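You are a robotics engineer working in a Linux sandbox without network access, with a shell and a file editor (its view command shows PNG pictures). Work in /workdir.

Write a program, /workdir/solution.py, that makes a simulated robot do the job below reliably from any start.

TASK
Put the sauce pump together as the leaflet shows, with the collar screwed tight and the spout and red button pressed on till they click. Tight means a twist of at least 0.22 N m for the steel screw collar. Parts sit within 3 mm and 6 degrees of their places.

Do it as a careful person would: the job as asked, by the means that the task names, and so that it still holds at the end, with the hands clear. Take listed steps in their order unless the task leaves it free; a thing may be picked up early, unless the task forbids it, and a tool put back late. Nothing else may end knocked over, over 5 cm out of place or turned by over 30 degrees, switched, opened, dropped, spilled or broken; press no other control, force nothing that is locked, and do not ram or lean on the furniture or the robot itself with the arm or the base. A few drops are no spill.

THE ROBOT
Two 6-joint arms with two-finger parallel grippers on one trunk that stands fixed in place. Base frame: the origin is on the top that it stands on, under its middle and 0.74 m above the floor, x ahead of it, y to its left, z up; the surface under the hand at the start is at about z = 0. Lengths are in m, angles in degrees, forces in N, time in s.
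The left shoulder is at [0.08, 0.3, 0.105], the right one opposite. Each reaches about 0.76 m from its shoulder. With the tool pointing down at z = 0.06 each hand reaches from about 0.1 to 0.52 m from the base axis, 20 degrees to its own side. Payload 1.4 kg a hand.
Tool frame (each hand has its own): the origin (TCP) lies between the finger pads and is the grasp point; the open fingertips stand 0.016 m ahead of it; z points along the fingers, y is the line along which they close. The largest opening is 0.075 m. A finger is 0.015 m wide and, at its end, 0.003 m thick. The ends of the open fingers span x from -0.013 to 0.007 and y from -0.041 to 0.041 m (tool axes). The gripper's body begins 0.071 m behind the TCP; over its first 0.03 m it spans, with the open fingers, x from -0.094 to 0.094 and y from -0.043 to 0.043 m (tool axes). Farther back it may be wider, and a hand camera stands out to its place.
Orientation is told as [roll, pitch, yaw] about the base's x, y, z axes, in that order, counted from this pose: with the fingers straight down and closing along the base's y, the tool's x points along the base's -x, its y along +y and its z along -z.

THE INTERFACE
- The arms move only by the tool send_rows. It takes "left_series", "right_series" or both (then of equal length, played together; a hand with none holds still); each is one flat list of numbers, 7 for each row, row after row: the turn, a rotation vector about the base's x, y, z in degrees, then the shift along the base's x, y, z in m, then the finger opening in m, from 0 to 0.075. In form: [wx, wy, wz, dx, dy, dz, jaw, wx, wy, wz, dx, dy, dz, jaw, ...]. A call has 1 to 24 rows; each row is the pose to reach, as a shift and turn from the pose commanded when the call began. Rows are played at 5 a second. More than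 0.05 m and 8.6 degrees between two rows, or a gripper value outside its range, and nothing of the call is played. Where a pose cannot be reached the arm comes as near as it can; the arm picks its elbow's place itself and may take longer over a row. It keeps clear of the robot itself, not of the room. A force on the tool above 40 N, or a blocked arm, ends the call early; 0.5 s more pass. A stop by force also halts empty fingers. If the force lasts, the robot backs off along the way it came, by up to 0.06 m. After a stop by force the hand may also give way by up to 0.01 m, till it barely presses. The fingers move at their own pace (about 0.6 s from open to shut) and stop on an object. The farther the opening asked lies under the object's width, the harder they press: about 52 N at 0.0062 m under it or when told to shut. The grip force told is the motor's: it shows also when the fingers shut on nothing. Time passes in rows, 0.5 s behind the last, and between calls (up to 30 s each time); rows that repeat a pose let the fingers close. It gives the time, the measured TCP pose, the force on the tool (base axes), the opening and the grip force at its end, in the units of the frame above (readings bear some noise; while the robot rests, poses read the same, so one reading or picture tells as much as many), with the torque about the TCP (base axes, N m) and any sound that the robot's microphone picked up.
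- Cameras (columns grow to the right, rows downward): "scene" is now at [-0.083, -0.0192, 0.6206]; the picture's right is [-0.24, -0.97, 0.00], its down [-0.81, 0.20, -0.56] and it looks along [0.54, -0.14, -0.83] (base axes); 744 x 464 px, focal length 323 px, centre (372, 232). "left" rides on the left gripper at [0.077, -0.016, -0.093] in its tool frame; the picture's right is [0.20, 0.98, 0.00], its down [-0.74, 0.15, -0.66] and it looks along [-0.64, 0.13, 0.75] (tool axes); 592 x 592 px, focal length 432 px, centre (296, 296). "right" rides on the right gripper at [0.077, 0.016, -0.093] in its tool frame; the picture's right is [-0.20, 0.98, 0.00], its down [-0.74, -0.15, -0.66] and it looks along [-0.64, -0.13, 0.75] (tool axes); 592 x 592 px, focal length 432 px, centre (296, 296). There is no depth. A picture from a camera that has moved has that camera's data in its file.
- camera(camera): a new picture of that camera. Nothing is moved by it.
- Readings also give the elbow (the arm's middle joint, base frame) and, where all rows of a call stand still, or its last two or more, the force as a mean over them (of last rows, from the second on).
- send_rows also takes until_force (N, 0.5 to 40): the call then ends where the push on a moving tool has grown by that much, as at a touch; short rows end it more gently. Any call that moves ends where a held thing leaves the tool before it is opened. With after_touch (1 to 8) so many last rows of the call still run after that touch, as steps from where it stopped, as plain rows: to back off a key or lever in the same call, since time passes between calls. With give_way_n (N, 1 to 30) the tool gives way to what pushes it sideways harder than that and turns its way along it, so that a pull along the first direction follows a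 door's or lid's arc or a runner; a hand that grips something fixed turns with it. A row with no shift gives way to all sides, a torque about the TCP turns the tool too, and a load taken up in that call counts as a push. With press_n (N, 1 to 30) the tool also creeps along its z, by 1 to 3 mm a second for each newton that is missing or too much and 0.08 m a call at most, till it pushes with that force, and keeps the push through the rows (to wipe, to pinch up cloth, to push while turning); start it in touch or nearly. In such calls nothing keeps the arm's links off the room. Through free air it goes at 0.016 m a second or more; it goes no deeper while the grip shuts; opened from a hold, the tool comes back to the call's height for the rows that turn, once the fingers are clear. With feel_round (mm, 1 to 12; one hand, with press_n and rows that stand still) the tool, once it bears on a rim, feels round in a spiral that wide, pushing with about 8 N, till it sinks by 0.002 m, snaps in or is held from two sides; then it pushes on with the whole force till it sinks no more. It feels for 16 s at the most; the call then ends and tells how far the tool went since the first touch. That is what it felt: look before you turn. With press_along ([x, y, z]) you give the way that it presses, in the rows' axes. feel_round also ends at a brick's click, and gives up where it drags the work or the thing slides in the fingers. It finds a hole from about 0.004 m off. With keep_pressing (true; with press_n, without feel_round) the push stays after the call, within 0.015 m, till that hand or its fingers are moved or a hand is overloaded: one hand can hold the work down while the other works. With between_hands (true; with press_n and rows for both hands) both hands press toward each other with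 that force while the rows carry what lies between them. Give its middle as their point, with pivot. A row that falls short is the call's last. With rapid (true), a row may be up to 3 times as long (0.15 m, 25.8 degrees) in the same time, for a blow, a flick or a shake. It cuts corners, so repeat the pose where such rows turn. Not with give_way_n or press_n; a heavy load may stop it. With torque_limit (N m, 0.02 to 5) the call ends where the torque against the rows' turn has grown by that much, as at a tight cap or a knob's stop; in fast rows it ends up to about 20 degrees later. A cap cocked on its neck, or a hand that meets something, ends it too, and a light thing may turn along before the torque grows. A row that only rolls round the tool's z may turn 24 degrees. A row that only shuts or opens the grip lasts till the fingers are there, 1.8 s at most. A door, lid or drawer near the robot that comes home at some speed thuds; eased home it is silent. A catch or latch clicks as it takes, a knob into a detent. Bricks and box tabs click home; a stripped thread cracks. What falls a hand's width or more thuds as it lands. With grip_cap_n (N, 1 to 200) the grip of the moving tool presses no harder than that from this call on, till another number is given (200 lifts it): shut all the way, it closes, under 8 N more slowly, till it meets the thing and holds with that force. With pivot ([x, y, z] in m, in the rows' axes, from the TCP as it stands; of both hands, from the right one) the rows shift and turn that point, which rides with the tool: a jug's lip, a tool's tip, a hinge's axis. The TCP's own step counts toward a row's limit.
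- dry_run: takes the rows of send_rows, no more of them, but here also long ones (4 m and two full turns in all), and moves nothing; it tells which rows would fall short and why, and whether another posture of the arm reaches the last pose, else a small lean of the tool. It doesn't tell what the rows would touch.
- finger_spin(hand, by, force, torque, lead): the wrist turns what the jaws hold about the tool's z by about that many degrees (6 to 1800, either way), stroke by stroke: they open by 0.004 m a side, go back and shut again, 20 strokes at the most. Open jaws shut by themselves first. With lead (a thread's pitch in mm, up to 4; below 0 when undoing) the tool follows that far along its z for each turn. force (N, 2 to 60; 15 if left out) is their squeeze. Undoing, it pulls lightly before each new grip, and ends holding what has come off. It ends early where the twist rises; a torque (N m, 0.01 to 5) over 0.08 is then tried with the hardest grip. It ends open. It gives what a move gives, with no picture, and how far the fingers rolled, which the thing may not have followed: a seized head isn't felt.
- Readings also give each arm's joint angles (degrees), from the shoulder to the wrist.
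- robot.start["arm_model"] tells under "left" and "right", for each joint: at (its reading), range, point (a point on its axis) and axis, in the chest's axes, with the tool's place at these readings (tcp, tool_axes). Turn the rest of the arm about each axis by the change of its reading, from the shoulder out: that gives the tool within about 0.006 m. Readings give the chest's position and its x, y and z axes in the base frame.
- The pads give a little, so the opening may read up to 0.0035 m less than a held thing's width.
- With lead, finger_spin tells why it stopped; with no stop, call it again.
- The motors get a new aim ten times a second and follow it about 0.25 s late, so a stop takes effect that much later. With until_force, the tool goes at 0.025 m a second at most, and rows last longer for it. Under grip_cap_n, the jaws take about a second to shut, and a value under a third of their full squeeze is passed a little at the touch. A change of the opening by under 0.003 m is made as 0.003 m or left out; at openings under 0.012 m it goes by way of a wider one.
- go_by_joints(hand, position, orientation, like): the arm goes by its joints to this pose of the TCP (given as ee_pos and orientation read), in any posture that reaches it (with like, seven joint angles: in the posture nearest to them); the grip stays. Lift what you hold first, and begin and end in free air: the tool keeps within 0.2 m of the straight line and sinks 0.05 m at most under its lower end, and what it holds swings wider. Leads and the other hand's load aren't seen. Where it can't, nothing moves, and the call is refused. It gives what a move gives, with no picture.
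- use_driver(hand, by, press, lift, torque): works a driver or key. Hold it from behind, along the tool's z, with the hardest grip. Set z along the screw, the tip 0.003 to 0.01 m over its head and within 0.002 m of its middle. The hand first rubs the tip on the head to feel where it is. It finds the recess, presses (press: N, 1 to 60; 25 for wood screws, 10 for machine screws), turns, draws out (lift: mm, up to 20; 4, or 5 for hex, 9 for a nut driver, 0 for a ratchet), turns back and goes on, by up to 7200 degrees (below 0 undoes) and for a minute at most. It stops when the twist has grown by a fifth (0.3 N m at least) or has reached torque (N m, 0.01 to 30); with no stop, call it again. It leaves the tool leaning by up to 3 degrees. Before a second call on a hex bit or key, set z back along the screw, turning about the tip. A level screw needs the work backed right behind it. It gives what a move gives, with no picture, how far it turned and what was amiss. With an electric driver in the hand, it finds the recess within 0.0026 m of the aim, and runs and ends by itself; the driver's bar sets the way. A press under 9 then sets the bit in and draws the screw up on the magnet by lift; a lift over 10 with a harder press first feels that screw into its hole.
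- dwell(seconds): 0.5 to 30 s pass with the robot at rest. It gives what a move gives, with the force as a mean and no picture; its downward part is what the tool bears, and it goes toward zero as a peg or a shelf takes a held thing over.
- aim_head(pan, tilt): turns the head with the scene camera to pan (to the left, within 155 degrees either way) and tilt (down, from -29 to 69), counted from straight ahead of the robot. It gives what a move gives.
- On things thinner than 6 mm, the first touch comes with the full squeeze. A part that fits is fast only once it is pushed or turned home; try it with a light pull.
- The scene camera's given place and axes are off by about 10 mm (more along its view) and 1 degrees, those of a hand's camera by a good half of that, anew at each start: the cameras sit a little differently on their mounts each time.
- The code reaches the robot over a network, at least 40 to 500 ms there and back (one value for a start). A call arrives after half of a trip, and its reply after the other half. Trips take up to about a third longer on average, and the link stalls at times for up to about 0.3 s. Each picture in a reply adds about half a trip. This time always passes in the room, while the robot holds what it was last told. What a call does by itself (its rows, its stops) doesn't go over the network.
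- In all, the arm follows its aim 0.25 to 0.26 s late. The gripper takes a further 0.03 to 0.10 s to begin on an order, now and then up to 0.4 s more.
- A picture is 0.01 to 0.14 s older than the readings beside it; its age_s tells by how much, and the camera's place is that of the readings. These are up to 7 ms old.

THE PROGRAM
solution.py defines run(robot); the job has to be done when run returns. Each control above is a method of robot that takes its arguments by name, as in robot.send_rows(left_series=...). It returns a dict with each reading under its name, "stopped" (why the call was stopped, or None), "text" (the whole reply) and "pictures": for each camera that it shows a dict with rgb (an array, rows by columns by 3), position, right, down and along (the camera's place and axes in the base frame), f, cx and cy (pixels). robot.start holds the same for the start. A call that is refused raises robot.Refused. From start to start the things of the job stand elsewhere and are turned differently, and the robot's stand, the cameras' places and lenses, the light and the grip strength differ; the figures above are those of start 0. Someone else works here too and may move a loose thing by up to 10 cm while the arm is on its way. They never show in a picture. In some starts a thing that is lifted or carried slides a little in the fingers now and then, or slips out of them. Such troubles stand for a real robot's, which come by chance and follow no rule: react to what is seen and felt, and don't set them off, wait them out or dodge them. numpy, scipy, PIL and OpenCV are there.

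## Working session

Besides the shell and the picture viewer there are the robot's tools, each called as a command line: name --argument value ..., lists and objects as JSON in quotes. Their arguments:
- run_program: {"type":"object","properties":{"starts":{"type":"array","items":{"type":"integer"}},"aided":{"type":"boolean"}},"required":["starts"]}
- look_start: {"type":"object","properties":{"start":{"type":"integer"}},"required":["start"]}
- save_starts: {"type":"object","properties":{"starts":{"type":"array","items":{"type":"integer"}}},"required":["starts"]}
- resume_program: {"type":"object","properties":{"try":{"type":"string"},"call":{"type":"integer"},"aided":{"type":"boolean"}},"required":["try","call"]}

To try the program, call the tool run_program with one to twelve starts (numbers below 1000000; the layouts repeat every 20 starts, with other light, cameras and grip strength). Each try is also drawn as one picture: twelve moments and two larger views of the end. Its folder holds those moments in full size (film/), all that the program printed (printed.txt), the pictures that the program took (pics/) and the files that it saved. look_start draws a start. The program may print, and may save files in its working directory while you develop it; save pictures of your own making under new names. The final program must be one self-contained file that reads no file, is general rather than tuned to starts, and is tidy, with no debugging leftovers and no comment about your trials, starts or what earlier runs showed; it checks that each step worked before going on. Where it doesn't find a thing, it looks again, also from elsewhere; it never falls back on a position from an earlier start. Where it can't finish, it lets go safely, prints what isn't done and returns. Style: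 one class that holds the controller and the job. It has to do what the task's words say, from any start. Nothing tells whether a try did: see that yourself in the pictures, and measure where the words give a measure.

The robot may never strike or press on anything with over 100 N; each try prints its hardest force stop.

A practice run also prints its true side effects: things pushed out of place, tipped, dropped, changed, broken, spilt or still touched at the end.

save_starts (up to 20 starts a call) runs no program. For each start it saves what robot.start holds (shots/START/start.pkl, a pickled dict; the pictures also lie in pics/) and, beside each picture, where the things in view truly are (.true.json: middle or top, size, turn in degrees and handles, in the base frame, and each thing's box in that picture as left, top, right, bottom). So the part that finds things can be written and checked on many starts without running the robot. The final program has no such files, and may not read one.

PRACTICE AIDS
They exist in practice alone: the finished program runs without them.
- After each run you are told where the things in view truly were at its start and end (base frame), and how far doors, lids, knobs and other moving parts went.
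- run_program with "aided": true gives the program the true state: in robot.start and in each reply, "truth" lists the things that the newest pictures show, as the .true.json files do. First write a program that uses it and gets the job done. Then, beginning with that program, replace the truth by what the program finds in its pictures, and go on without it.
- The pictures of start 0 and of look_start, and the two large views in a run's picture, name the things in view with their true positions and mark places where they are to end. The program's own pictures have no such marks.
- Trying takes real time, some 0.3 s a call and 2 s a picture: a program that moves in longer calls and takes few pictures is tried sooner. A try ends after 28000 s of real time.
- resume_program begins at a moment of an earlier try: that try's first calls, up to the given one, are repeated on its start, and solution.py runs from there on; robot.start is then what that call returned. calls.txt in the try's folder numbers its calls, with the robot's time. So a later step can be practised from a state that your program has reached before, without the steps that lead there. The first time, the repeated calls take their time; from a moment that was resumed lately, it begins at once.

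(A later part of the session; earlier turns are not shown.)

View /workdir/v/m.png

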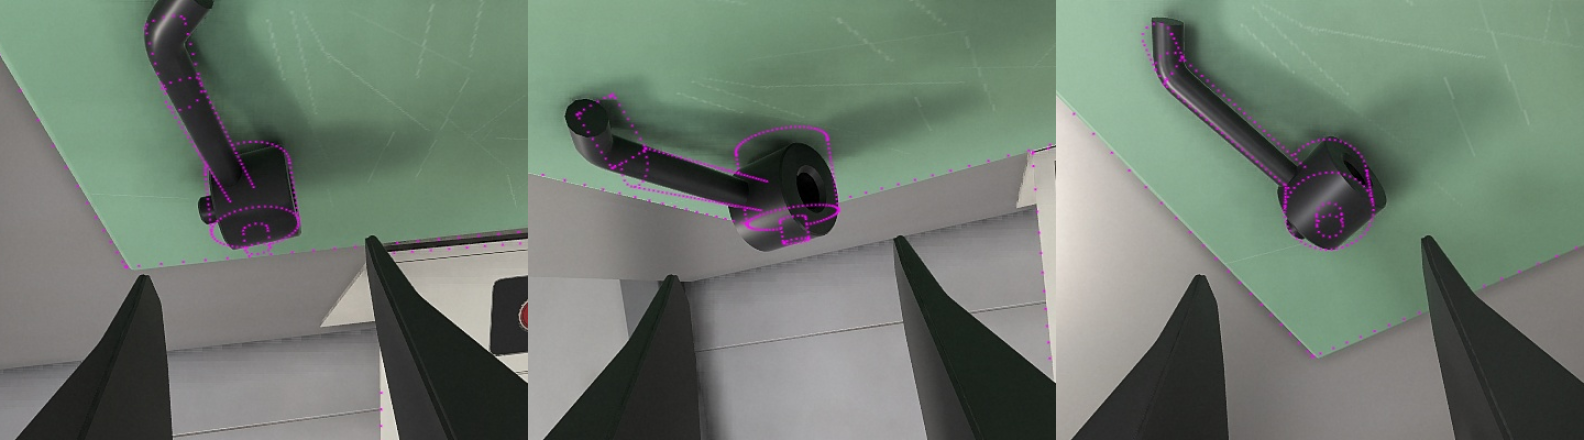

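```bash
cd /workdir && wc -l src/*.py solution.py && cat src/a_geom.py
```

```text
   421 src/a_geom.py
   381 src/b_vision.py
   156 src/c_motion.py
   278 src/d_see.py
   177 src/e_plan.py
   114 src/f_job.py
   154 src/g_parts.py
   237 src/h_job.py
  1883 solution.py
  3801 total
"""Put a sauce pump together with two arms: jar, lid, barrel, ball, spring, piston, collar, spout, button.

Things are found by fitting their known shapes to the edges in the pictures. The same fits calibrate
the arms, and steer each part over its place while the idle hand watches from the side.
Poses are 4 x 4 matrices, lengths are in m and angles in degrees.
"""
from collections import namedtuple
from functools import lru_cache
from itertools import islice, product
from types import SimpleNamespace

import cv2
import numpy as np
from numpy.linalg import inv, norm
from scipy.optimize import least_squares
from scipy.spatial.distance import cdist
from scipy.spatial.transform import Rotation

X, Y, Z = np.eye(3)
SIDE = {"left": 1, "right": -1}
OTHER = {"left": "right", "right": "left"}


# ---------------------------------------------------------------------------------------------- poses

def unit(v):
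    return np.asarray(v, float) / (norm(v, axis=-1, keepdims=True) + 1e-12)


def pose(place=(0, 0, 0), turn=np.eye(3)):
    """A pose, or a stack of them, from a place and a rotation matrix."""
    place, turn = np.asarray(place, float), np.asarray(turn, float)
    out = np.zeros(np.broadcast_shapes(place.shape[:-1], turn.shape[:-2]) + (4, 4))
    out[..., :3, :3], out[..., :3, 3], out[..., 3, 3] = turn, place, 1
    return out


def spin(axis, degrees):
    """The rotation about an axis by an angle, or a stack of them."""
    x, y, z = unit(axis)
    cross = np.array([[0, -z, y], [z, 0, -x], [-y, x, 0]])
    angle = np.radians(degrees)[..., None, None]
    return np.eye(3) + np.sin(angle) * cross + (1 - np.cos(angle)) * (cross @ cross)


def turned(axis, degrees):
    return pose(turn=spin(axis, degrees))


def turn_of(vector):
    return Rotation.from_rotvec(vector, degrees=True).as_matrix()


def vector_of(turn):
    return Rotation.from_matrix(turn[..., :3, :3]).as_rotvec(degrees=True)


def carry(frame, points):
    """Points given in a frame, or in each of a stack of frames, as seen from outside."""
    points = np.asarray(points, float)
    origin = frame[..., :3, 3] if points.ndim == 1 else frame[..., None, :3, 3]
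    return points @ np.swapaxes(frame[..., :3, :3], -1, -2) + origin


def nudged(frame, step, pivot=(0, 0, 0)):
    """The frame shifted by step[:3] and turned by step[3:] about one of its points, in the outer axes."""
    centre = carry(frame, pivot)
    return pose(centre + step[..., :3], turn_of(step[..., 3:])) @ pose(-centre) @ frame


def between(first, last, share):
    """The poses at these shares of the straight way from one pose to another."""
    share = np.asarray(share, float)
    twist = vector_of(last[:3, :3] @ first[:3, :3].T)
    return pose(first[:3, 3] + share[..., None] * (last - first)[:3, 3], spin(twist, share * norm(twist)) @ first[:3, :3])


def bearing(direction):
    return np.degrees(np.arctan2(direction[..., 1], direction[..., 0]))


def slant(frame):
    return np.degrees(np.arccos(np.clip(frame[..., 2, 2], -1, 1)))


def wrapped(degrees, period=360):
    return (degrees + period / 2) % period - period / 2


def ramp(value, low, high):
    return np.clip((value - low) / (high - low), 0, 1)


def tool_turn(azimuth, lean):
    """The tool's axes when its fingers point down, leaning towards an azimuth with the camera behind."""
    return spin(Z, np.asarray(azimuth, float)) @ spin(Y, -np.asarray(lean, float)) @ np.diag([-1., 1, -1])


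# ----------------------------------------------------------------------------------------------- arms

UPPER_ARM, FOREARM, FOREARM_RISE, WRIST = 0.264, 0.245, 0.060, 0.074
SHOULDER = np.array([0.02, 0, 0.105])
TOOL = pose((0.1663, 0, -0.0441), spin(Y, 90))
JOINT_LOW = np.array([-140, -86, -66, -86, -80, -115.])
JOINT_HIGH = np.array([140, 116, 83, 86, 80, 115.])
FOOT_PLATE = (0.033, 0.097)  # the half sides of the plate that an arm stands on
LINK_RADII = np.repeat([0.04, 0.048, 0.053, 0.034, 0.05, 0.04], [8, 1, 2, 6, 1, 11])
SHOULDER_BEADS, ELBOW_BEADS = 14, 18  # how many of the links' spheres lie about the shoulder, and up to the elbow


def arm_foot(hand):
    return np.array([0.06, 0.3 * SIDE[hand], 0])


def forward(joints):
    """The tool's pose, and the two ends of the plinth, post, upper arm, forearm and wrist motor, from the arm's foot."""
    q = np.asarray(joints, float)
    shoulder = turned(Z, q[..., 0]) @ pose(SHOULDER, spin(Y, q[..., 1]))
    elbow = shoulder @ pose(UPPER_ARM * Z, spin(Y, q[..., 2]))
    wrist = elbow @ pose((FOREARM, 0, FOREARM_RISE), spin(Y, q[..., 3]))
    hand = wrist @ pose(WRIST * X, spin(Z, q[..., 4]) @ spin(X, q[..., 5]))
    top = shoulder[..., :3, 3]
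    ends = [(0, -0.076, 0.046), (0, 0.076, 0.046), top * (1, 1, 0), top, top, elbow[..., :3, 3],
            carry(elbow, FOREARM_RISE * Z), wrist[..., :3, 3], hand[..., :3, 3], carry(wrist, WRIST * X + 0.065 * Z)]
    return hand @ TOOL, np.stack(np.broadcast_arrays(*ends), -2)


def inverse(tool):
    """The joint angles for a tool pose given from the arm's foot; NaN where it is too far."""
    hand = tool @ inv(TOOL)
    swing = bearing(hand[..., :3, 3])
    hand = turned(Z, -swing) @ hand
    pitch = np.arctan2(-hand[..., 2, 0], hand[..., 0, 0])
    yaw = np.arcsin(np.clip(hand[..., 1, 0], -1, 1))
    roll = np.arctan2(-hand[..., 1, 2], hand[..., 1, 1])
    out = hand[..., 0, 3] - WRIST * np.cos(pitch) - SHOULDER[0]
    up = hand[..., 2, 3] + WRIST * np.sin(pitch) - SHOULDER[2]
    length = np.hypot(FOREARM, FOREARM_RISE)
    cosine = (out ** 2 + up ** 2 - UPPER_ARM ** 2 - length ** 2) / (2 * UPPER_ARM * length)
    bend = np.arccos(np.where(np.abs(cosine) < 1, cosine, np.nan))
    shoulder = np.arctan2(out, up) - np.arctan2(length * np.sin(bend), UPPER_ARM + length * np.cos(bend))
    elbow = bend - np.arctan2(FOREARM, FOREARM_RISE)
    angles = np.degrees([shoulder, elbow, pitch - shoulder - elbow, yaw, roll])
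    return np.stack([swing, *wrapped(angles)], -1)


def joint_room(joints):
    """Degrees left to the nearest end of a joint's range; negative where the pose is out of reach."""
    return np.nan_to_num(np.minimum(joints - JOINT_LOW, JOINT_HIGH - joints).min(-1), nan=-99)


def joint_way(stops, step):
    """Joint angles along straight legs between the stops, so close that the tool goes a step at the most."""
    way = [np.array(stops[:1])]
    for first, last in zip(stops, stops[1:]):
        tools = forward(np.linspace(first, last, 11))[0]
        shift = norm(np.diff(tools[:, :3, 3], axis=0), axis=1).max()
        turn = norm(vector_of(tools[1:] @ inv(tools[:-1])), axis=1).max()
        way.append(np.linspace(first, last, 2 + int(10 * max(shift, turn / 200) / step))[1:])
    return np.vstack(way)


OPEN = 0.075
# Cross-sections of a finger from its tip back: z, highest x, lowest x, inner y, outer y.
FINGER = np.array([[16, 6.3, -4.2, 0.3, 3.1], [8, 7.2, -10.6, 0, 3.9], [-3, 6.9, -20.4, 0.3, 6], [-15, 7.6, -31, 1, 8.1],
                   [-30, 7.4, -44.1, 1.8, 14.7], [-45, 7.5, -56, 2.4, 20.9], [-60, 7.6, -68, 3, 26.6],
                   [-71, 7.6, -80, 3, 28]]) / 1000


def finger_corners(opening):
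    """The corners of both fingers' cross-sections in the tool frame: finger, section, corner, xyz."""
    return np.array([[[(row[i], side * (opening / 2 + row[j]), row[0]) for i in (1, 2) for j in (3, 4)]
                      for row in FINGER] for side in (1, -1)])


def beads(first, last, count, radius):
    return np.c_[np.linspace(first, last, count), np.full(count, radius)]


def body_beads(hand):
    """Spheres (x, y, z, radius) that wrap the gripper's body and its camera, in the tool frame."""
    camera = (0.084, -0.017 * SIDE[hand], -0.101)
    plate = [beads((-0.081, y, -0.086), (0, y, -0.086), 5, 0.016) for y in (-0.031, 0, 0.031)]
    return np.vstack([*plate, beads(camera, camera, 1, 0.017), beads((-0.01, 0, -0.125), camera, 8, 0.008),
                      beads((-0.044, 0, -0.115), (-0.044, 0, -0.166), 3, 0.037)])


def finger_points(opening):
    """Points on both fingers, in the tool frame."""
    corners = finger_corners(opening)
    edges = np.concatenate([corners, (corners[:, 1:] + corners[:, :-1]) / 2], 1)
    faces = [edges[:, 2:, :2] * share + edges[:, 2:, 2:] * (1 - share) for share in (1 / 3, 2 / 3)]
    return np.vstack([points.reshape(-1, 3) for points in (edges, *faces)])


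def thinned(radii):
    """Which spheres to keep for a rough test: all that have a size, and a third of the bare points."""
    return (radii > 0) | (np.arange(len(radii)) % 3 == 0)


def link_beads(ends):
    """Spheres that wrap an arm's links, from their ends."""
    parts = [np.linspace(ends[..., 2 * k, :], ends[..., 2 * k + 1, :], count, axis=-2) for k, count in enumerate((7, 3, 8, 8, 3))]
    centres = np.concatenate(parts, -2)
    return np.concatenate([centres, 0 * centres[..., :1] + LINK_RADII[:, None]], -1)


def own_gap(spheres, tools, ends):
    """The least gap from spheres that ride on a tool to its arm up to the elbow, in each of a stack of postures."""
    own = carry(inv(tools), link_beads(ends)[:, :ELBOW_BEADS, :3])
    gaps = cdist(own.reshape(-1, 3), spheres[:, :3]) - spheres[:, 3]
    return (gaps.min(1).reshape(len(own), -1) - LINK_RADII[:ELBOW_BEADS]).min(1) - 0.005


# --------------------------------------------------------------------------------------------- things

# A piece is a rounded rectangle (half sides a and b, grown by radius) drawn out from low to high along z.
Piece = namedtuple("Piece", "radius low high bore a b frame", defaults=(0, 0, 0, None))
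BOARD_TOP = 0.012
SHAPES = {
    "board": (Piece(0.001, 0, 0.0114, 0, 0.129, 0.379),),
    "leaflet": (Piece(0.001, -0.001, 0, 0, 0.149, 0.209, pose((0.0748, 0, 0.137), spin(Y, -60))),),
    "jar": (Piece(0.012, 0.002, 0.112, 0.0095, 0.048, 0.038),),
    "lid": (Piece(0.0085, 0.0005, 0.009, 0, 0.048, 0.038), Piece(0.0197, 0.012, 0.0338, 0.0155),
            Piece(0.014, 0.0092, 0.0118, 0, 0.048, 0.038)),
    "barrel": (Piece(0.015, 0.0008, 0.099), Piece(0.019, 0.0985, 0.105, 0.0124)),
    "rest": (Piece(0.02, 0.0005, 0.0103),),
    "ball": (Piece(0.008, 0, 0.016),),
    "spring": (Piece(0.0116, 0.0003, 0.0543),),
    "piston": (Piece(0.0119, 0.0007, 0.0145), Piece(0.0058, 0.0145, 0.0795)),
    "collar": (Piece(0.0245, 0.0007, 0.0248), Piece(0.023, 0.025, 0.026, 0.0064)),
    "spout": (Piece(0.016, 0.0008, 0.0257), Piece(0.0045, 0.026, 0.0337),
              Piece(0.0046, 0.015, 0.066, frame=pose((0, 0, 0.02), spin(X, 90))),
              Piece(0.0045, 0.002, 0.0145, frame=pose((0, -0.066, 0.02), spin(X, 146)))),
    "button": (Piece(0.02, 0.0008, 0.012), Piece(0.017, 0.0149, 0.015)),
}


# How each part is handled, in the order of the leaflet. seat is the height of its foot over the jar's when it is in
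# place. pinch is the height on the part that is gripped, depths tell how far ahead of the TCP that may lie.
Part = namedtuple("Part", "base seat width pinch depths lean")
PARTS = {
    "jar": Part("board", 0, 0.0025, 0.096, (0.004,), 20),
    "lid": Part("jar", 0.104, 0.0394, 0.0255, (0.007,), 25),
    "barrel": Part("lid", 0.041, 0.038, 0.102, (0.008, 0.0115), 35),
    "ball": Part("barrel", 0.047, 0.016, 0.008, (0.0115, 0.0125), 5),
    "spring": Part("barrel", 0.063, 0.024, 0.042, (0.004, 0.0115), 35),
    "piston": Part("barrel", 0.118, 0.0116, 0.063, (0.002, 0.0115), 35),
    "collar": Part("piston", 0.125, 0.049, 0.0145, (0.007, 0.011, 0.015), 30),
    "spout": Part("piston", 0.184, 0.032, 0.0145, (0.007, 0.011, 0.015), 35),
    "button": Part("spout", 0.21, 0.04, 0.01, (0.0105, 0.013), 35),
}
PERIOD = {"jar": 180, "lid": 180, "spout": 360}  # the turn after which a thing that isn't round looks the same
SLENDER = ("barrel", "spring", "piston")
HOLLOW = {"collar": 0.021}  # how far a part passes over the top of its base before it meets it


def hold(name, azimuth, lean, depth):
    """The tool's pose in the frame of a part that it grips."""
    return pose(Z * PARTS[name].pinch, tool_turn(azimuth, lean)) @ pose(-np.multiply.outer(depth, Z))


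BALL_HOLD = hold("ball", 0, 30, 0.011)  # the ball has no upright, so it is seated like this however it was taken


@lru_cache(maxsize=16)
def holds(name):
    """All holds of a part, by place and kind, and how well each suits it.

    The jar is held by a wall, the others round their axis. The last two places on the spout are on its nozzle.
    """
    part = PARTS[name]
    leans = np.arange(-110, 111, 10) + part.lean % 10 if name in SLENDER else np.arange(-25, 61, 5)
    leans, depths = np.array(list(product(leans, part.depths))).T
    liking = 1 - np.abs(leans - part.lean) / 200 - (depths - part.depths[0]) * 15
    if name == "jar":
        walls = [turned(Z, 90 * k) @ pose((0.0488, 0.0588)[k % 2] * Y) for k in range(4)]
        return np.array([wall @ hold(name, azimuth, leans, depths) for wall in walls for azimuth in (0, 180)]), liking
    grid = hold(name, np.arange(0, 360, 10)[:, None], leans, depths)
    if name == "spout":
        grid = np.concatenate([grid, pose((0, -0.05, 0.0055)) @ grid[[9, 27]]])
        liking = liking - 0.3 * np.abs(grid[..., 1, 1]) - 0.5 * by_nozzle(grid)
    if name == "ball":  # finger tips that touch its rest push it away
        liking = liking * ramp(carry(grid, finger_points(part.width))[..., 2].min(-1), 0, 0.0035) ** 2
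    inner = finger_corners(0.004)[:, :5, ::2]
    inner = np.linspace(*np.moveaxis(np.linspace(inner[:, :-1], inner[:, 1:], 4), 3, 0), 10).reshape(-1, 3)
    inner = inner + np.sign(inner) * Y * span(name, grid)[..., None, None] / 2
    return grid, liking * (distance(name, carry(grid, inner)).min(-1) > 0.0012)


def by_nozzle(held):
    return held[..., 1, 3] < -0.03


def span(name, held):
    """How far apart the fingers are in a hold."""
    return np.where(by_nozzle(held) & (name == "spout"), 0.009, PARTS[name].width)


def gape(name):
    """How far the fingers open for a part. For the ball they stay inside the rim of its rest."""
    return min(PARTS[name].width + (0.016 if name == "ball" else 0.03), OPEN)


def entry(name):
    """The height of a part's foot over the jar's when it is level with the top of its base."""
    return PARTS[PARTS[name].base].seat + 2 * middle(PARTS[name].base)[2]


def release_height(name, held):
    """The height of a part's foot at which it is let go: in its seat, or with the fingers just over its base."""
    tips = carry(held, finger_points(PARTS[name].width))[..., 2].min(-1)
    return np.maximum(PARTS[name].seat, (entry(name) + 0.004 - tips) * (name in ("ball", *SLENDER)))


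def alike(name, frame):
    """A thing's pose, and for the spring also the one with its ends swapped."""
    return [frame, frame @ pose(2 * middle(name), spin(X, 180))] if name == "spring" else [frame]


def middle(name):
    return Z * max(piece.high for piece in SHAPES[name][:2]) / 2


def within(piece, points):
    return points if piece.frame is None else (points - piece.frame[:3, 3]) @ piece.frame[:3, :3]


def without(piece, points):
    return points if piece.frame is None else carry(piece.frame, points)


@lru_cache(maxsize=4096)
def rim(radius, a, b, step):
    """Points about a step apart round a rounded rectangle, and the outward normals there."""
    count = max(3, int(np.pi / 2 * radius / step))
    points, normals = [], []
    for k, (sx, sy) in enumerate(((1, 1), (-1, 1), (-1, -1), (1, -1))):
        angle = (k + (np.arange(count) + 0.5) / count) * np.pi / 2
        normals.append(np.c_[np.cos(angle), np.sin(angle)])
        points.append(normals[-1] * radius + (sx * a, sy * b))
        half, out = (a, b)[k % 2], np.array(((0, 1), (-1, 0), (0, -1), (1, 0))[k], float)
        along = np.linspace(-half, half, 2 * int(2 * half / step) + 1)[1::2]
        normals.append(np.tile(out, (len(along), 1)))
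        points.append(out * ((b, a)[k % 2] + radius) + along[:, None] * np.abs(out[::-1]))
    return np.vstack(points), np.vstack(normals)


def at_height(points, height):
    return np.column_stack([points, np.full(len(points), height)])


@lru_cache(maxsize=64)
def skin(name):
    """Points on a thing's surface, one array for each piece."""
    out = []
    for piece in SHAPES[name]:
        ring = rim(piece.radius, piece.a, piece.b, 0.006 + piece.b / 8)[0]
        heights = np.linspace(piece.low, piece.high, 2 + int((piece.high - piece.low) / 0.012))
        out.append(without(piece, np.vstack([at_height(ring, height) for height in heights])))
    return out


@lru_cache(maxsize=64)
def core(name):
    """Points well inside a thing."""
    out = []
    for piece in SHAPES[name]:
        ring = rim(piece.radius, piece.a, piece.b, 0.012 + piece.b / 3)[0] * 0.7
        heights = np.linspace(piece.low, piece.high, 3 + int((piece.high - piece.low) / 0.015))[1:-1]
        out += [without(piece, at_height(ring, height)) for height in heights]
    return np.vstack(out)


@lru_cache(maxsize=64)
def size(name):
    return norm(np.vstack(skin(name)) - middle(name), axis=1).max()


def distance(name, points, hollow=False):
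    """The signed distance from points, given in a thing's frame, to the thing."""
    out = np.inf
    for piece in SHAPES[name]:
        local = within(piece, points)
        x, y = np.abs(local[..., 0]) - piece.a, np.abs(local[..., 1]) - piece.b
        core = np.hypot(np.maximum(x, 0), np.maximum(y, 0)) + np.minimum(np.maximum(x, y), 0)
        side = np.maximum(core - piece.radius, piece.bore - core) if hollow else core - piece.radius
        end = np.maximum(piece.low - local[..., 2], local[..., 2] - piece.high)
        out = np.minimum(out, np.hypot(np.maximum(side, 0), np.maximum(end, 0)) + np.minimum(np.maximum(side, end), 0))
    return out


def floor_under(board, points, inset=0):
    """The height of the board or the table under points."""
    piece, local = SHAPES["board"][0], carry(inv(board), points)
    return BOARD_TOP * (np.abs(local[..., :2]) < np.array([piece.a, piece.b]) + piece.radius - inset).all(-1)


def board_edge(board, point):
    """How far a point lies inside the board's nearest edge, and that edge's outward direction."""
    piece, local = SHAPES["board"][0], carry(inv(board), point)
    depth = np.array([piece.a, piece.b]) - np.abs(local[:2])
    k = depth.argmin()
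    return depth[k], board[:3, k] * np.sign(local[k])


def same_place(name, first, second, slack=1):
    """Whether two poses of a thing are about the same, given its symmetry."""
    step = inv(first) @ second
    tip = min(slant(step), 180 - slant(step)) if name == "spring" else slant(step) * (name != "ball")
    twist = wrapped(bearing(step[:3, 0]), PERIOD[name]) if name in PERIOD else 0
    return max(norm(carry(step, middle(name)) - middle(name)) / 0.005, tip / 10, abs(twist) / 8) < slack


def lowest(name, frame):
    return carry(frame, np.vstack(skin(name)))[..., 2].min(-1) - SHAPES[name][0].low


def laid(name, frame, floor):
    """The pose lowered or raised till the thing's lowest point is at the floor's height."""
    return pose(Z * (floor - lowest(name, frame))[..., None]) @ frame
```

```bash
cd /workdir && cat src/b_vision.py
```

```text
# ------------------------------------------------------------------------------------------- pictures

def told_pose(picture):
    axes = np.array([picture["right"], picture["down"], picture["along"]]).T
    return pose(picture["position"], Rotation.from_matrix(axes).as_matrix())


def new_view(camera, picture):
    """A picture ready for use. Its cover holds the depth at which the robot's arms hide the room."""
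    rgb = np.asarray(picture["rgb"], np.float32)
    return SimpleNamespace(camera=camera, rgb=rgb, told=told_pose(picture), focal=picture["f"], layers={},
                           centre=np.array([picture["cx"], picture["cy"]]) - 0.5,
                           cover=np.full(rgb.shape[:2], 9, np.float32))


def layer(make):
    """Keep what a function makes of a view with that view."""
    def kept(view, *arguments):
        if (make, arguments) not in view.layers:
            view.layers[make, arguments] = make(view, *arguments)
        return view.layers[make, arguments]
    return kept


def blur(image, sigma):
    return cv2.GaussianBlur(image, (0, 0), sigma)


def disc(radius):
    return cv2.getStructuringElement(cv2.MORPH_ELLIPSE, (2 * int(radius) + 1,) * 2)


def rounded(value):
    """The nearest power of the root of two, so that like sizes share their tables."""
    return 2 ** (np.round(2 * np.log2(value)) / 2)


def slopes(image):
    return [np.atleast_3d(cv2.Sobel(image, cv2.CV_32F, *order)) / 8 for order in ((1, 0), (0, 1))]


def sample(image, spots):
    flat = spots.astype(np.float32).reshape(-1, spots.shape[-2], 2)
    values = cv2.remap(image, flat, None, cv2.INTER_LINEAR, borderMode=cv2.BORDER_REPLICATE)
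    return values.reshape(spots.shape[:-1] + values.shape[2:])


def pixels(view, points):
    """Where points, given in the camera's frame, show in the picture."""
    return view.centre + view.focal * points[..., :2] / np.maximum(points[..., 2:], 0.001)


def in_sight(view, points):
    spots = pixels(view, points)
    inside = ((spots > 4) & (spots < 2 * view.centre - 4)).all(-1) & (points[..., 2] > 0.02)
    spots = np.where(inside[..., None], np.round(spots), 0).astype(int)
    return inside & (points[..., 2] < view.cover[spots[..., 1], spots[..., 0]])


def zoom(view, frame):
    """Pixels for each mm at a thing, given in the camera's frame."""
    return rounded(view.focal / max(norm(frame[:3, 3]), 0.08) / 1000)


@layer
def tone(view):
    return blur(16 * np.sqrt(view.rgb + 4), 0.7)


@layer
def coils(view, scale):
    """Near 1 where strong edges lie close together, as on the spring."""
    busy = ramp(np.hypot(*slopes(tone(view))).mean(2), 3, 10)
    busy = cv2.morphologyEx(busy, cv2.MORPH_CLOSE, disc(1 + 2.5 * scale))
    return cv2.morphologyEx(busy, cv2.MORPH_OPEN, disc(1 + 6 * scale))


@layer
def edge_image(view, spring, scale):
    return blur(coils(view, scale), 0.5 + scale)[..., None] * np.float32(100 + 100 * scale) if spring else tone(view)


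@layer
def grain(view, spring, scale, sigma):
    """The edges' direction as cosine and sine of the double angle, fading where there is no clear edge."""
    across, down = slopes(blur(edge_image(view, spring, scale), sigma / 2))
    field = np.stack([(across ** 2 - down ** 2).sum(2), 2 * (across * down).sum(2)], 2)
    field /= (across ** 2 + down ** 2).sum(2, keepdims=True) + np.float32(40 / max(sigma, 1))
    return blur(field, sigma)


@layer
def colours(view):
    """How well each pixel suits each of the things' colours, from 0 to 1."""
    red, green, blue = cv2.split(blur(view.rgb, 0.6))
    top = np.maximum(np.maximum(red, green), blue)
    out = {"red": ramp((red - np.maximum(green, blue)) / (red + 20), 0.15, 0.35),
           "green": ramp((green - (red + blue) / 2) / (green + 20), 0.07, 0.14),
           "blue": ramp((blue - red) / (blue + 20), 0.27, 0.45),
           "black": ramp(top / np.percentile(top, 70), 0.56, 0.4)}
    out["pale"] = 1 - np.maximum.reduce(list(out.values()))
    out["steel"] = 1 - np.maximum(np.maximum(out["red"], out["blue"]), (out["black"] + out["green"]) / 2)
    return {name: image.astype(np.float32) for name, image in out.items()}


COLOUR = {"board": "green", "leaflet": "pale", "jar": "steel", "lid": "black", "barrel": "pale", "rest": "pale",
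          "ball": "steel", "spring": "steel", "piston": "blue", "collar": "steel", "spout": "black", "button": "red"}


def suits(view, name, scale):
    return colours(view)[COLOUR[name]] * coils(view, scale) if name == "spring" else colours(view)[COLOUR[name]]


def cover_hull(view, points, margin):
    """Note that the convex body round these points, given in the camera's frame, hides what is behind it."""
    if points[:, 2].min() > 0.005:
        hull = cv2.convexHull(np.clip(pixels(view, points), -9000, 9000).round().astype(np.int32))
        mask = cv2.fillConvexPoly(np.zeros(view.cover.shape, np.uint8), hull, 1)
        cv2.polylines(mask, [hull], True, 1, 1 + 2 * int(margin))
        view.cover[(mask > 0) & (view.cover > points[:, 2].mean())] = points[:, 2].mean()


def cover_beads(view, centres, radii):
    for centre, spot, radius in zip(centres, pixels(view, centres), radii):
        if centre[2] > radius + 0.02 and np.abs(spot).max() < 3000:
            mask = np.zeros(view.cover.shape, np.uint8)
            cv2.circle(mask, spot.round().astype(int), int(2 + view.focal * radius / centre[2]), 1, -1)
            view.cover[(mask > 0) & (view.cover > centre[2])] = centre[2]


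# ------------------------------------------------------------------------------------------- outlines

def hidden(name, eye, points):
    """Which points the thing hides from the eye, all given in the thing's frame."""
    out = np.zeros(len(points), bool)
    for piece in SHAPES[name] if name != "ball" else ():
        start = within(piece, points)
        ray = within(piece, eye) - start + 1e-9
        low = np.array([-piece.a - piece.radius, -piece.b - piece.radius, piece.low]) + 0.0003
        high = np.array([piece.a + piece.radius, piece.b + piece.radius, piece.high]) - 0.0003
        ends = np.array([low - start, high - start]) / ray
        enter, leave = np.maximum(ends.min(0).max(1), 0), np.minimum(ends.max(0).min(1), 1)
        hit = np.flatnonzero(leave > enter)
        if len(hit):
            inside = start[hit, :2] + np.linspace(enter[hit], leave[hit], 9)[..., None] * ray[hit, :2]
            out[hit] |= (norm(np.maximum(np.abs(inside) - (piece.a, piece.b), 0), axis=2) < piece.radius - 0.0003).any(0)
    return out


def outline(name, eye, step):
    """Points on the edges and contours of a thing that an eye sees, and the directions of the lines there."""
    if name == "ball":
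        round_about = rim(0.008, 0, 0, step)[1]
        ray = unit(eye - middle(name))
        axes = np.array([unit(np.cross(ray, Z)), np.cross(ray, unit(np.cross(ray, Z)))])
        return middle(name) + 0.008 * round_about @ axes, np.cross(ray, round_about @ axes)
    points, lines = [], []
    for piece in SHAPES[name]:
        here, along = [], []
        rims = [(piece.radius, piece.high), (piece.bore, piece.high), (piece.radius, piece.low)]
        for radius, height in rims[:3 if piece.high - piece.low > 0.0015 else 2]:
            if radius:
                ring, normals = rim(radius, piece.a, piece.b, step)
                here.append(at_height(ring, height))
                along.append(at_height(normals[:, ::-1] * (-1, 1), 0))
        heights = np.linspace(piece.low, piece.high, 2 * int((piece.high - piece.low) / step) + 1)[1::2]
        for corner, side in product(set(product((piece.a, -piece.a), (piece.b, -piece.b))), (1, -1)):
            ray = within(piece, eye)[:2] - corner
            angle = np.arctan2(ray[1], ray[0]) + side * np.arccos(min(piece.radius / norm(ray), 1))
            normal = np.array([np.cos(angle), np.sin(angle)])
            if (normal * corner >= 0).all():
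                here.append(np.c_[np.tile(corner + piece.radius * normal, (len(heights), 1)), heights])
                along.append(np.tile(Z, (len(heights), 1)))
        points.append(without(piece, np.vstack(here)))
        lines.append(without(piece, np.vstack(along)) - without(piece, np.zeros(3)))
    points, lines = np.vstack(points), np.vstack(lines)
    shown = ~hidden(name, eye, points)
    if name == "spring":  # only its silhouette counts
        facing = (points - middle(name)) * (eye - points)
        shown &= (facing[:, :2].sum(1) < 1e-6) | (facing[:, 2] < 0)
    return points[shown], lines[shown]


def unhidden(view, seen, name, points):
    """Which points of a thing show, with all things' poses given in the camera's frame."""
    points = carry(seen[name], points)
    shown, ray = in_sight(view, points), unit(carry(seen[name], middle(name)))
    for other, frame in seen.items():
        near = norm(np.cross(carry(frame, middle(other)), ray)) < size(other) + 1.5 * size(name)
        if near and other not in (name, "board"):
            back = inv(frame)
            shown &= ~hidden(other, back[:3, 3], carry(back, points))
    return shown


def traced(view, seen, name):
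    """A thing's visible outline: the points in its own frame, their pixels, and the normals in the picture."""
    frame = seen[name]
    spacing = (2.5 if view.camera == "scene" else 4) * (3 if name in ("board", "leaflet") else 1)
    points, lines = outline(name, inv(frame)[:3, 3], spacing / zoom(view, frame) / 1000)
    shown = unhidden(view, seen, name, points)
    points, lines = points[shown], lines[shown]
    spots = pixels(view, carry(frame, points))
    along = unit(pixels(view, carry(frame, points + lines * 1e-4)) - spots)
    return points, spots, along[:, ::-1] * (1, -1)


def agreement(field, spots, normals):
    """How well the picture's edges run along an outline at each of its points, from -1 to 1."""
    doubled = np.c_[normals[:, 0] ** 2 - normals[:, 1] ** 2, 2 * normals[:, 0] * normals[:, 1]]
    return (sample(field, spots) * doubled).sum(-1)


def nearest_edges(image, spots, normals, reach):
    """For each outline point, the offset along its normal to the best edge within reach, and its strength."""
    steps = np.arange(-reach - 2, reach + 3)
    across = spots[:, None] + steps[:, None] * normals[:, None]
    profile = sum(np.atleast_3d(sample(image, across + side * normals[:, None, ::-1] * (1, -1))) for side in (-1.5, 0, 1.5))
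    slope = norm(profile[:, 2:] - profile[:, :-2], axis=2) / 6
    before, here, after = slope[:, :-2], slope[:, 1:-1], slope[:, 2:]
    peak = (here >= before) & (here > after)
    offset = steps[2:-2] + peak * (before - after) / np.minimum(before - 2 * here + after, -1e-6) / 2
    best = np.arange(len(spots)), (peak * here / (here + 8) * np.exp(-1.4 * (offset / reach) ** 2)).argmax(1)
    return offset[best], (here * peak)[best]


def misfit_colour(view, seen, name, frames):
    """The share of a thing's visible surface that has the wrong colour, for each pose in the camera's frame."""
    points = core(name)
    points = points[unhidden(view, seen, name, points)]
    if not len(points):
        return 0
    return 1 - sample(suits(view, name, zoom(view, seen[name])), pixels(view, carry(frames, points))).mean(-1)


def evidence(view, seen, name, frames, blurred_by):
    """How much speaks for a thing standing at each of several nearby poses, given in the camera's frame."""
    points, _, normals = traced(view, seen, name)
    if len(points) < 6:
        return np.zeros(len(frames))
    scale = zoom(view, seen[name])
    field = grain(view, name == "spring", scale if name == "spring" else 0, rounded(max(blurred_by * scale, 0.8)))
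    fit = agreement(field, pixels(view, carry(frames, points)), normals).mean(-1)
    par = 0.2 if COLOUR[name] in ("pale", "steel", "green") else -0.05
    return len(points) * (fit - par - 0.7 * misfit_colour(view, seen, name, frames))


def support(view, seen, name):
    """The share of a thing's visible outline that lies on edges of the picture, and the number of its points."""
    _, spots, normals = traced(view, seen, name)
    if len(spots) < 6:
        return 0, 0
    scale = zoom(view, seen[name])
    source = (True, scale) if name == "spring" else (False, 0)
    slack = 1 + scale * (1 if name == "spring" else 0.25)
    offset, strength = nearest_edges(edge_image(view, *source), spots, normals, int(slack + 1.5))
    along = agreement(grain(view, *source, 1), spots + offset[:, None] * normals, normals)
    share = (ramp(np.abs(offset), slack + 0.5, slack - 0.5) * ramp(strength, 1, 3) * ramp(along, 0, 0.2)).mean()
    return share * (1 - ramp(misfit_colour(view, seen, name, seen[name]), 0.25, 0.9)), len(spots)


def adjust(layout, spreads, names, reaches, start):
    """Fit unknowns of the given spreads so that the named things' outlines fall on the pictures' edges.

    layout turns stacks of trial values, keyed like spreads, into views with the things' poses in their cameras' frames.
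    """
    spread = np.concatenate(list(spreads.values()))
    cuts = np.cumsum([len(values) for values in spreads.values()])[:-1]
    state = np.concatenate([start.get(key, 0 * values) for key, values in spreads.items()]) / np.maximum(spread, 1e-9)
    probes = np.eye(len(spread) + 1)[:, 1:] / 1000
    for reach in reaches:
        rows = [np.zeros((0, len(spread) + 2))]
        for view, stacks in layout(dict(zip(spreads, np.split((state + probes) * spread, cuts, 1)))):
            stacks = {name: np.broadcast_to(frames, (len(probes), 4, 4)) for name, frames in stacks.items()}
            seen = {name: frames[0] for name, frames in stacks.items()}
            for name in names:
                points, spots, normals = traced(view, seen, name)
                if len(points):
                    image = edge_image(view, name == "spring", zoom(view, seen[name]) if name == "spring" else 0)
                    near = max(2, reach // 2) if view.camera == "scene" else reach
                    moved = ((pixels(view, carry(stacks[name][1:], points)) - spots) * normals).sum(-1).T * 1000
                    offset, strength = nearest_edges(image, spots, normals, near)
                    scatter = max(near / 4, 0.6) * (3 if name == "spring" else 1)
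                    rows.append(np.c_[moved / scatter, offset / scatter, strength])
        rows, change = np.vstack(rows), np.zeros(len(spread))
        slope, offset, strength = rows[:, :-2], rows[:, -2], rows[:, -1]
        for softness in (4, 2, 1.5, 1.5, 1.5):
            weight = strength / (strength + 6) / (1 + ((offset - slope @ change) / softness) ** 2) ** 2 / 3
            change = np.linalg.solve(slope.T @ (slope * weight[:, None]) + np.eye(len(spread)), slope.T @ (weight * offset) - state)
        state += change
    return dict(zip(spreads, np.split(state * spread, cuts)))


def finger_misfit(view, mount, opening, spots):
    """The distance in pixels from these spots to the fingers' outline, as a camera on this mount sees it."""
    gaps = []
    for finger in pixels(view, carry(inv(mount), finger_corners(opening)[:, :-1].reshape(-1, 3))).reshape(2, -1, 4, 2):
        for corners in np.concatenate([finger[:-1], finger[1:]], 1):
            hull = corners[cv2.convexHull(corners.astype(np.float32), returnPoints=False)[:, 0]]
            normals = unit(np.roll(hull, -1, 0) - hull)[:, ::-1] * (1, -1)
            gaps.append((spots @ normals.T - (normals * hull).sum(1)).max(1))
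    return np.min(gaps, 0)


def find_mount(view, told, opening):
    """Where a hand camera truly sits on its tool, from the outline of the dark fingers on a light ground."""
    light = blur(view.rgb.max(2), 0.6)
    level = cv2.threshold(light.astype(np.uint8), 0, 1, cv2.THRESH_OTSU)[0]
    labels = cv2.connectedComponents(cv2.morphologyEx(np.uint8(light < level), cv2.MORPH_OPEN, disc(2)))[1]
    fingers = np.isin(labels, labels[-150:-30]) & (labels > 0)
    spots = np.vstack(cv2.findContours(np.uint8(fingers), cv2.RETR_LIST, cv2.CHAIN_APPROX_NONE)[0])[::3, 0].astype(float)
    spots = spots[((spots > (5, 120)) & (spots < 2 * view.centre - (5, 120))).all(1)]
    normals = unit(sample(np.dstack(slopes(light)), spots))
    offset, strength = nearest_edges(light, spots, normals, 3)
    spots = (spots + offset[:, None] * normals)[strength > 8]
    spread, state = np.array([0.005] * 3 + [0.4] * 3), np.zeros(6)
    for scatter in (30, 15, 8, 4, 2, 1):
        def residuals(trial):
            gap = finger_misfit(view, nudged(told, trial * spread), opening, spots) / scatter
            return np.r_[0.6 * gap / np.sqrt(1 + gap ** 2), trial]
        state = least_squares(residuals, state, max_nfev=8).x
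    return nudged(told, state * spread), np.mean(np.abs(residuals(state)[:-6]) < 0.4)


def on_level(view, eye, spots, height):
    """Where the rays through these pixels meet a level plane."""
    rays = at_height((spots - view.centre) / view.focal, 1) @ eye[:3, :3].T
    return eye[:3, 3] + rays * ((height - eye[2, 3]) / rays[:, 2:])


def square(step, count):
    """Level shifts of up to so many steps each way."""
    steps = step * np.arange(-count, count + 1)
    return at_height(np.array(list(product(steps, steps))), 0)


def attitudes(name, board, place, fineness):
    """The ways in which a thing may rest near a place: upright, lying, or tipped over the board's edge."""
    upright = spin(Z, np.arange(0, PERIOD.get(name, 1), fineness))
    depth, outward = board_edge(board, place)
    floors = {BOARD_TOP * (depth + slack > 0) for slack in (-0.015, 0.015)}
    turns = [(turn, floor) for turn in upright for floor in floors]
    if name in SLENDER:
        lying = spin(Z, np.arange(0, 360, fineness)) @ spin(Y, {"barrel": 87.7, "spring": 90, "piston": 95.3}[name])
        turns += [(turn, floor) for turn in lying for floor in floors]
    if -size(name) - 0.02 < depth < 0.02:
        tips = {"jar": (9,), "lid": (9,), "spout": (16,), "collar": (21,), "button": (30,)}.get(name, (30, 42, 54, 66))
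        turns += [(spin(np.cross(Z, outward), tip) @ turn, 0) for turn in upright for tip in tips if name not in ("ball", "rest")]
    return [laid(name, pose(turn=turn), floor) for turn, floor in turns]


def can_rest(name, frame, things):
    """Whether a thing could stay in this pose: borne by the board or the table, and inside nothing else."""
    points = carry(frame, np.vstack(skin(name)))
    depth = board_edge(things["board"], carry(frame, middle(name)))[0]
    sunk = (floor_under(things["board"], points, 0.005) - points[:, 2]).max() + SHAPES[name][0].low
    borne = depth > -0.012 if lowest(name, frame) > BOARD_TOP / 2 else depth < 0.004 and sunk < 0.005
    from_foot = np.abs(np.abs(points) - arm_foot("left"))[:, :2]
    clear = norm(from_foot, axis=1).min() > 0.055 and (from_foot > FOOT_PLATE).any(1).all()
    behind = within(SHAPES["leaflet"][0], carry(inv(things["leaflet"]) @ frame, middle(name)))
    clear &= behind[2] > 0 or abs(behind[1]) > SHAPES["leaflet"][0].b
    return borne and clear and all(distance(other, carry(inv(things[other]), points)).min() > -0.008
                                   for other in things if other not in (name, "board"))


def unexplained(view, seen):
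    """Which pixels show neither the arms, nor a known thing, nor the board's green edge."""
    mask, green = np.uint8(view.cover < 1), cv2.dilate(np.uint8(colours(view)["green"] > 0.5), disc(2))
    for name, frame in seen.items():
        for points in skin(name):
            points = carry(frame, points)
            if (points[:, 2] > 0.02).any():
                spots = np.clip(pixels(view, points), -9000, 9000).round().astype(np.int32)
                if name == "board":
                    for ring in np.split(spots, 2):
                        mask |= cv2.polylines(0 * green, [cv2.convexHull(ring)], True, 1, 3) & green
                else:
                    cv2.fillConvexPoly(mask, cv2.convexHull(spots), 1)
    return cv2.dilate(mask, disc(3)) == 0
```

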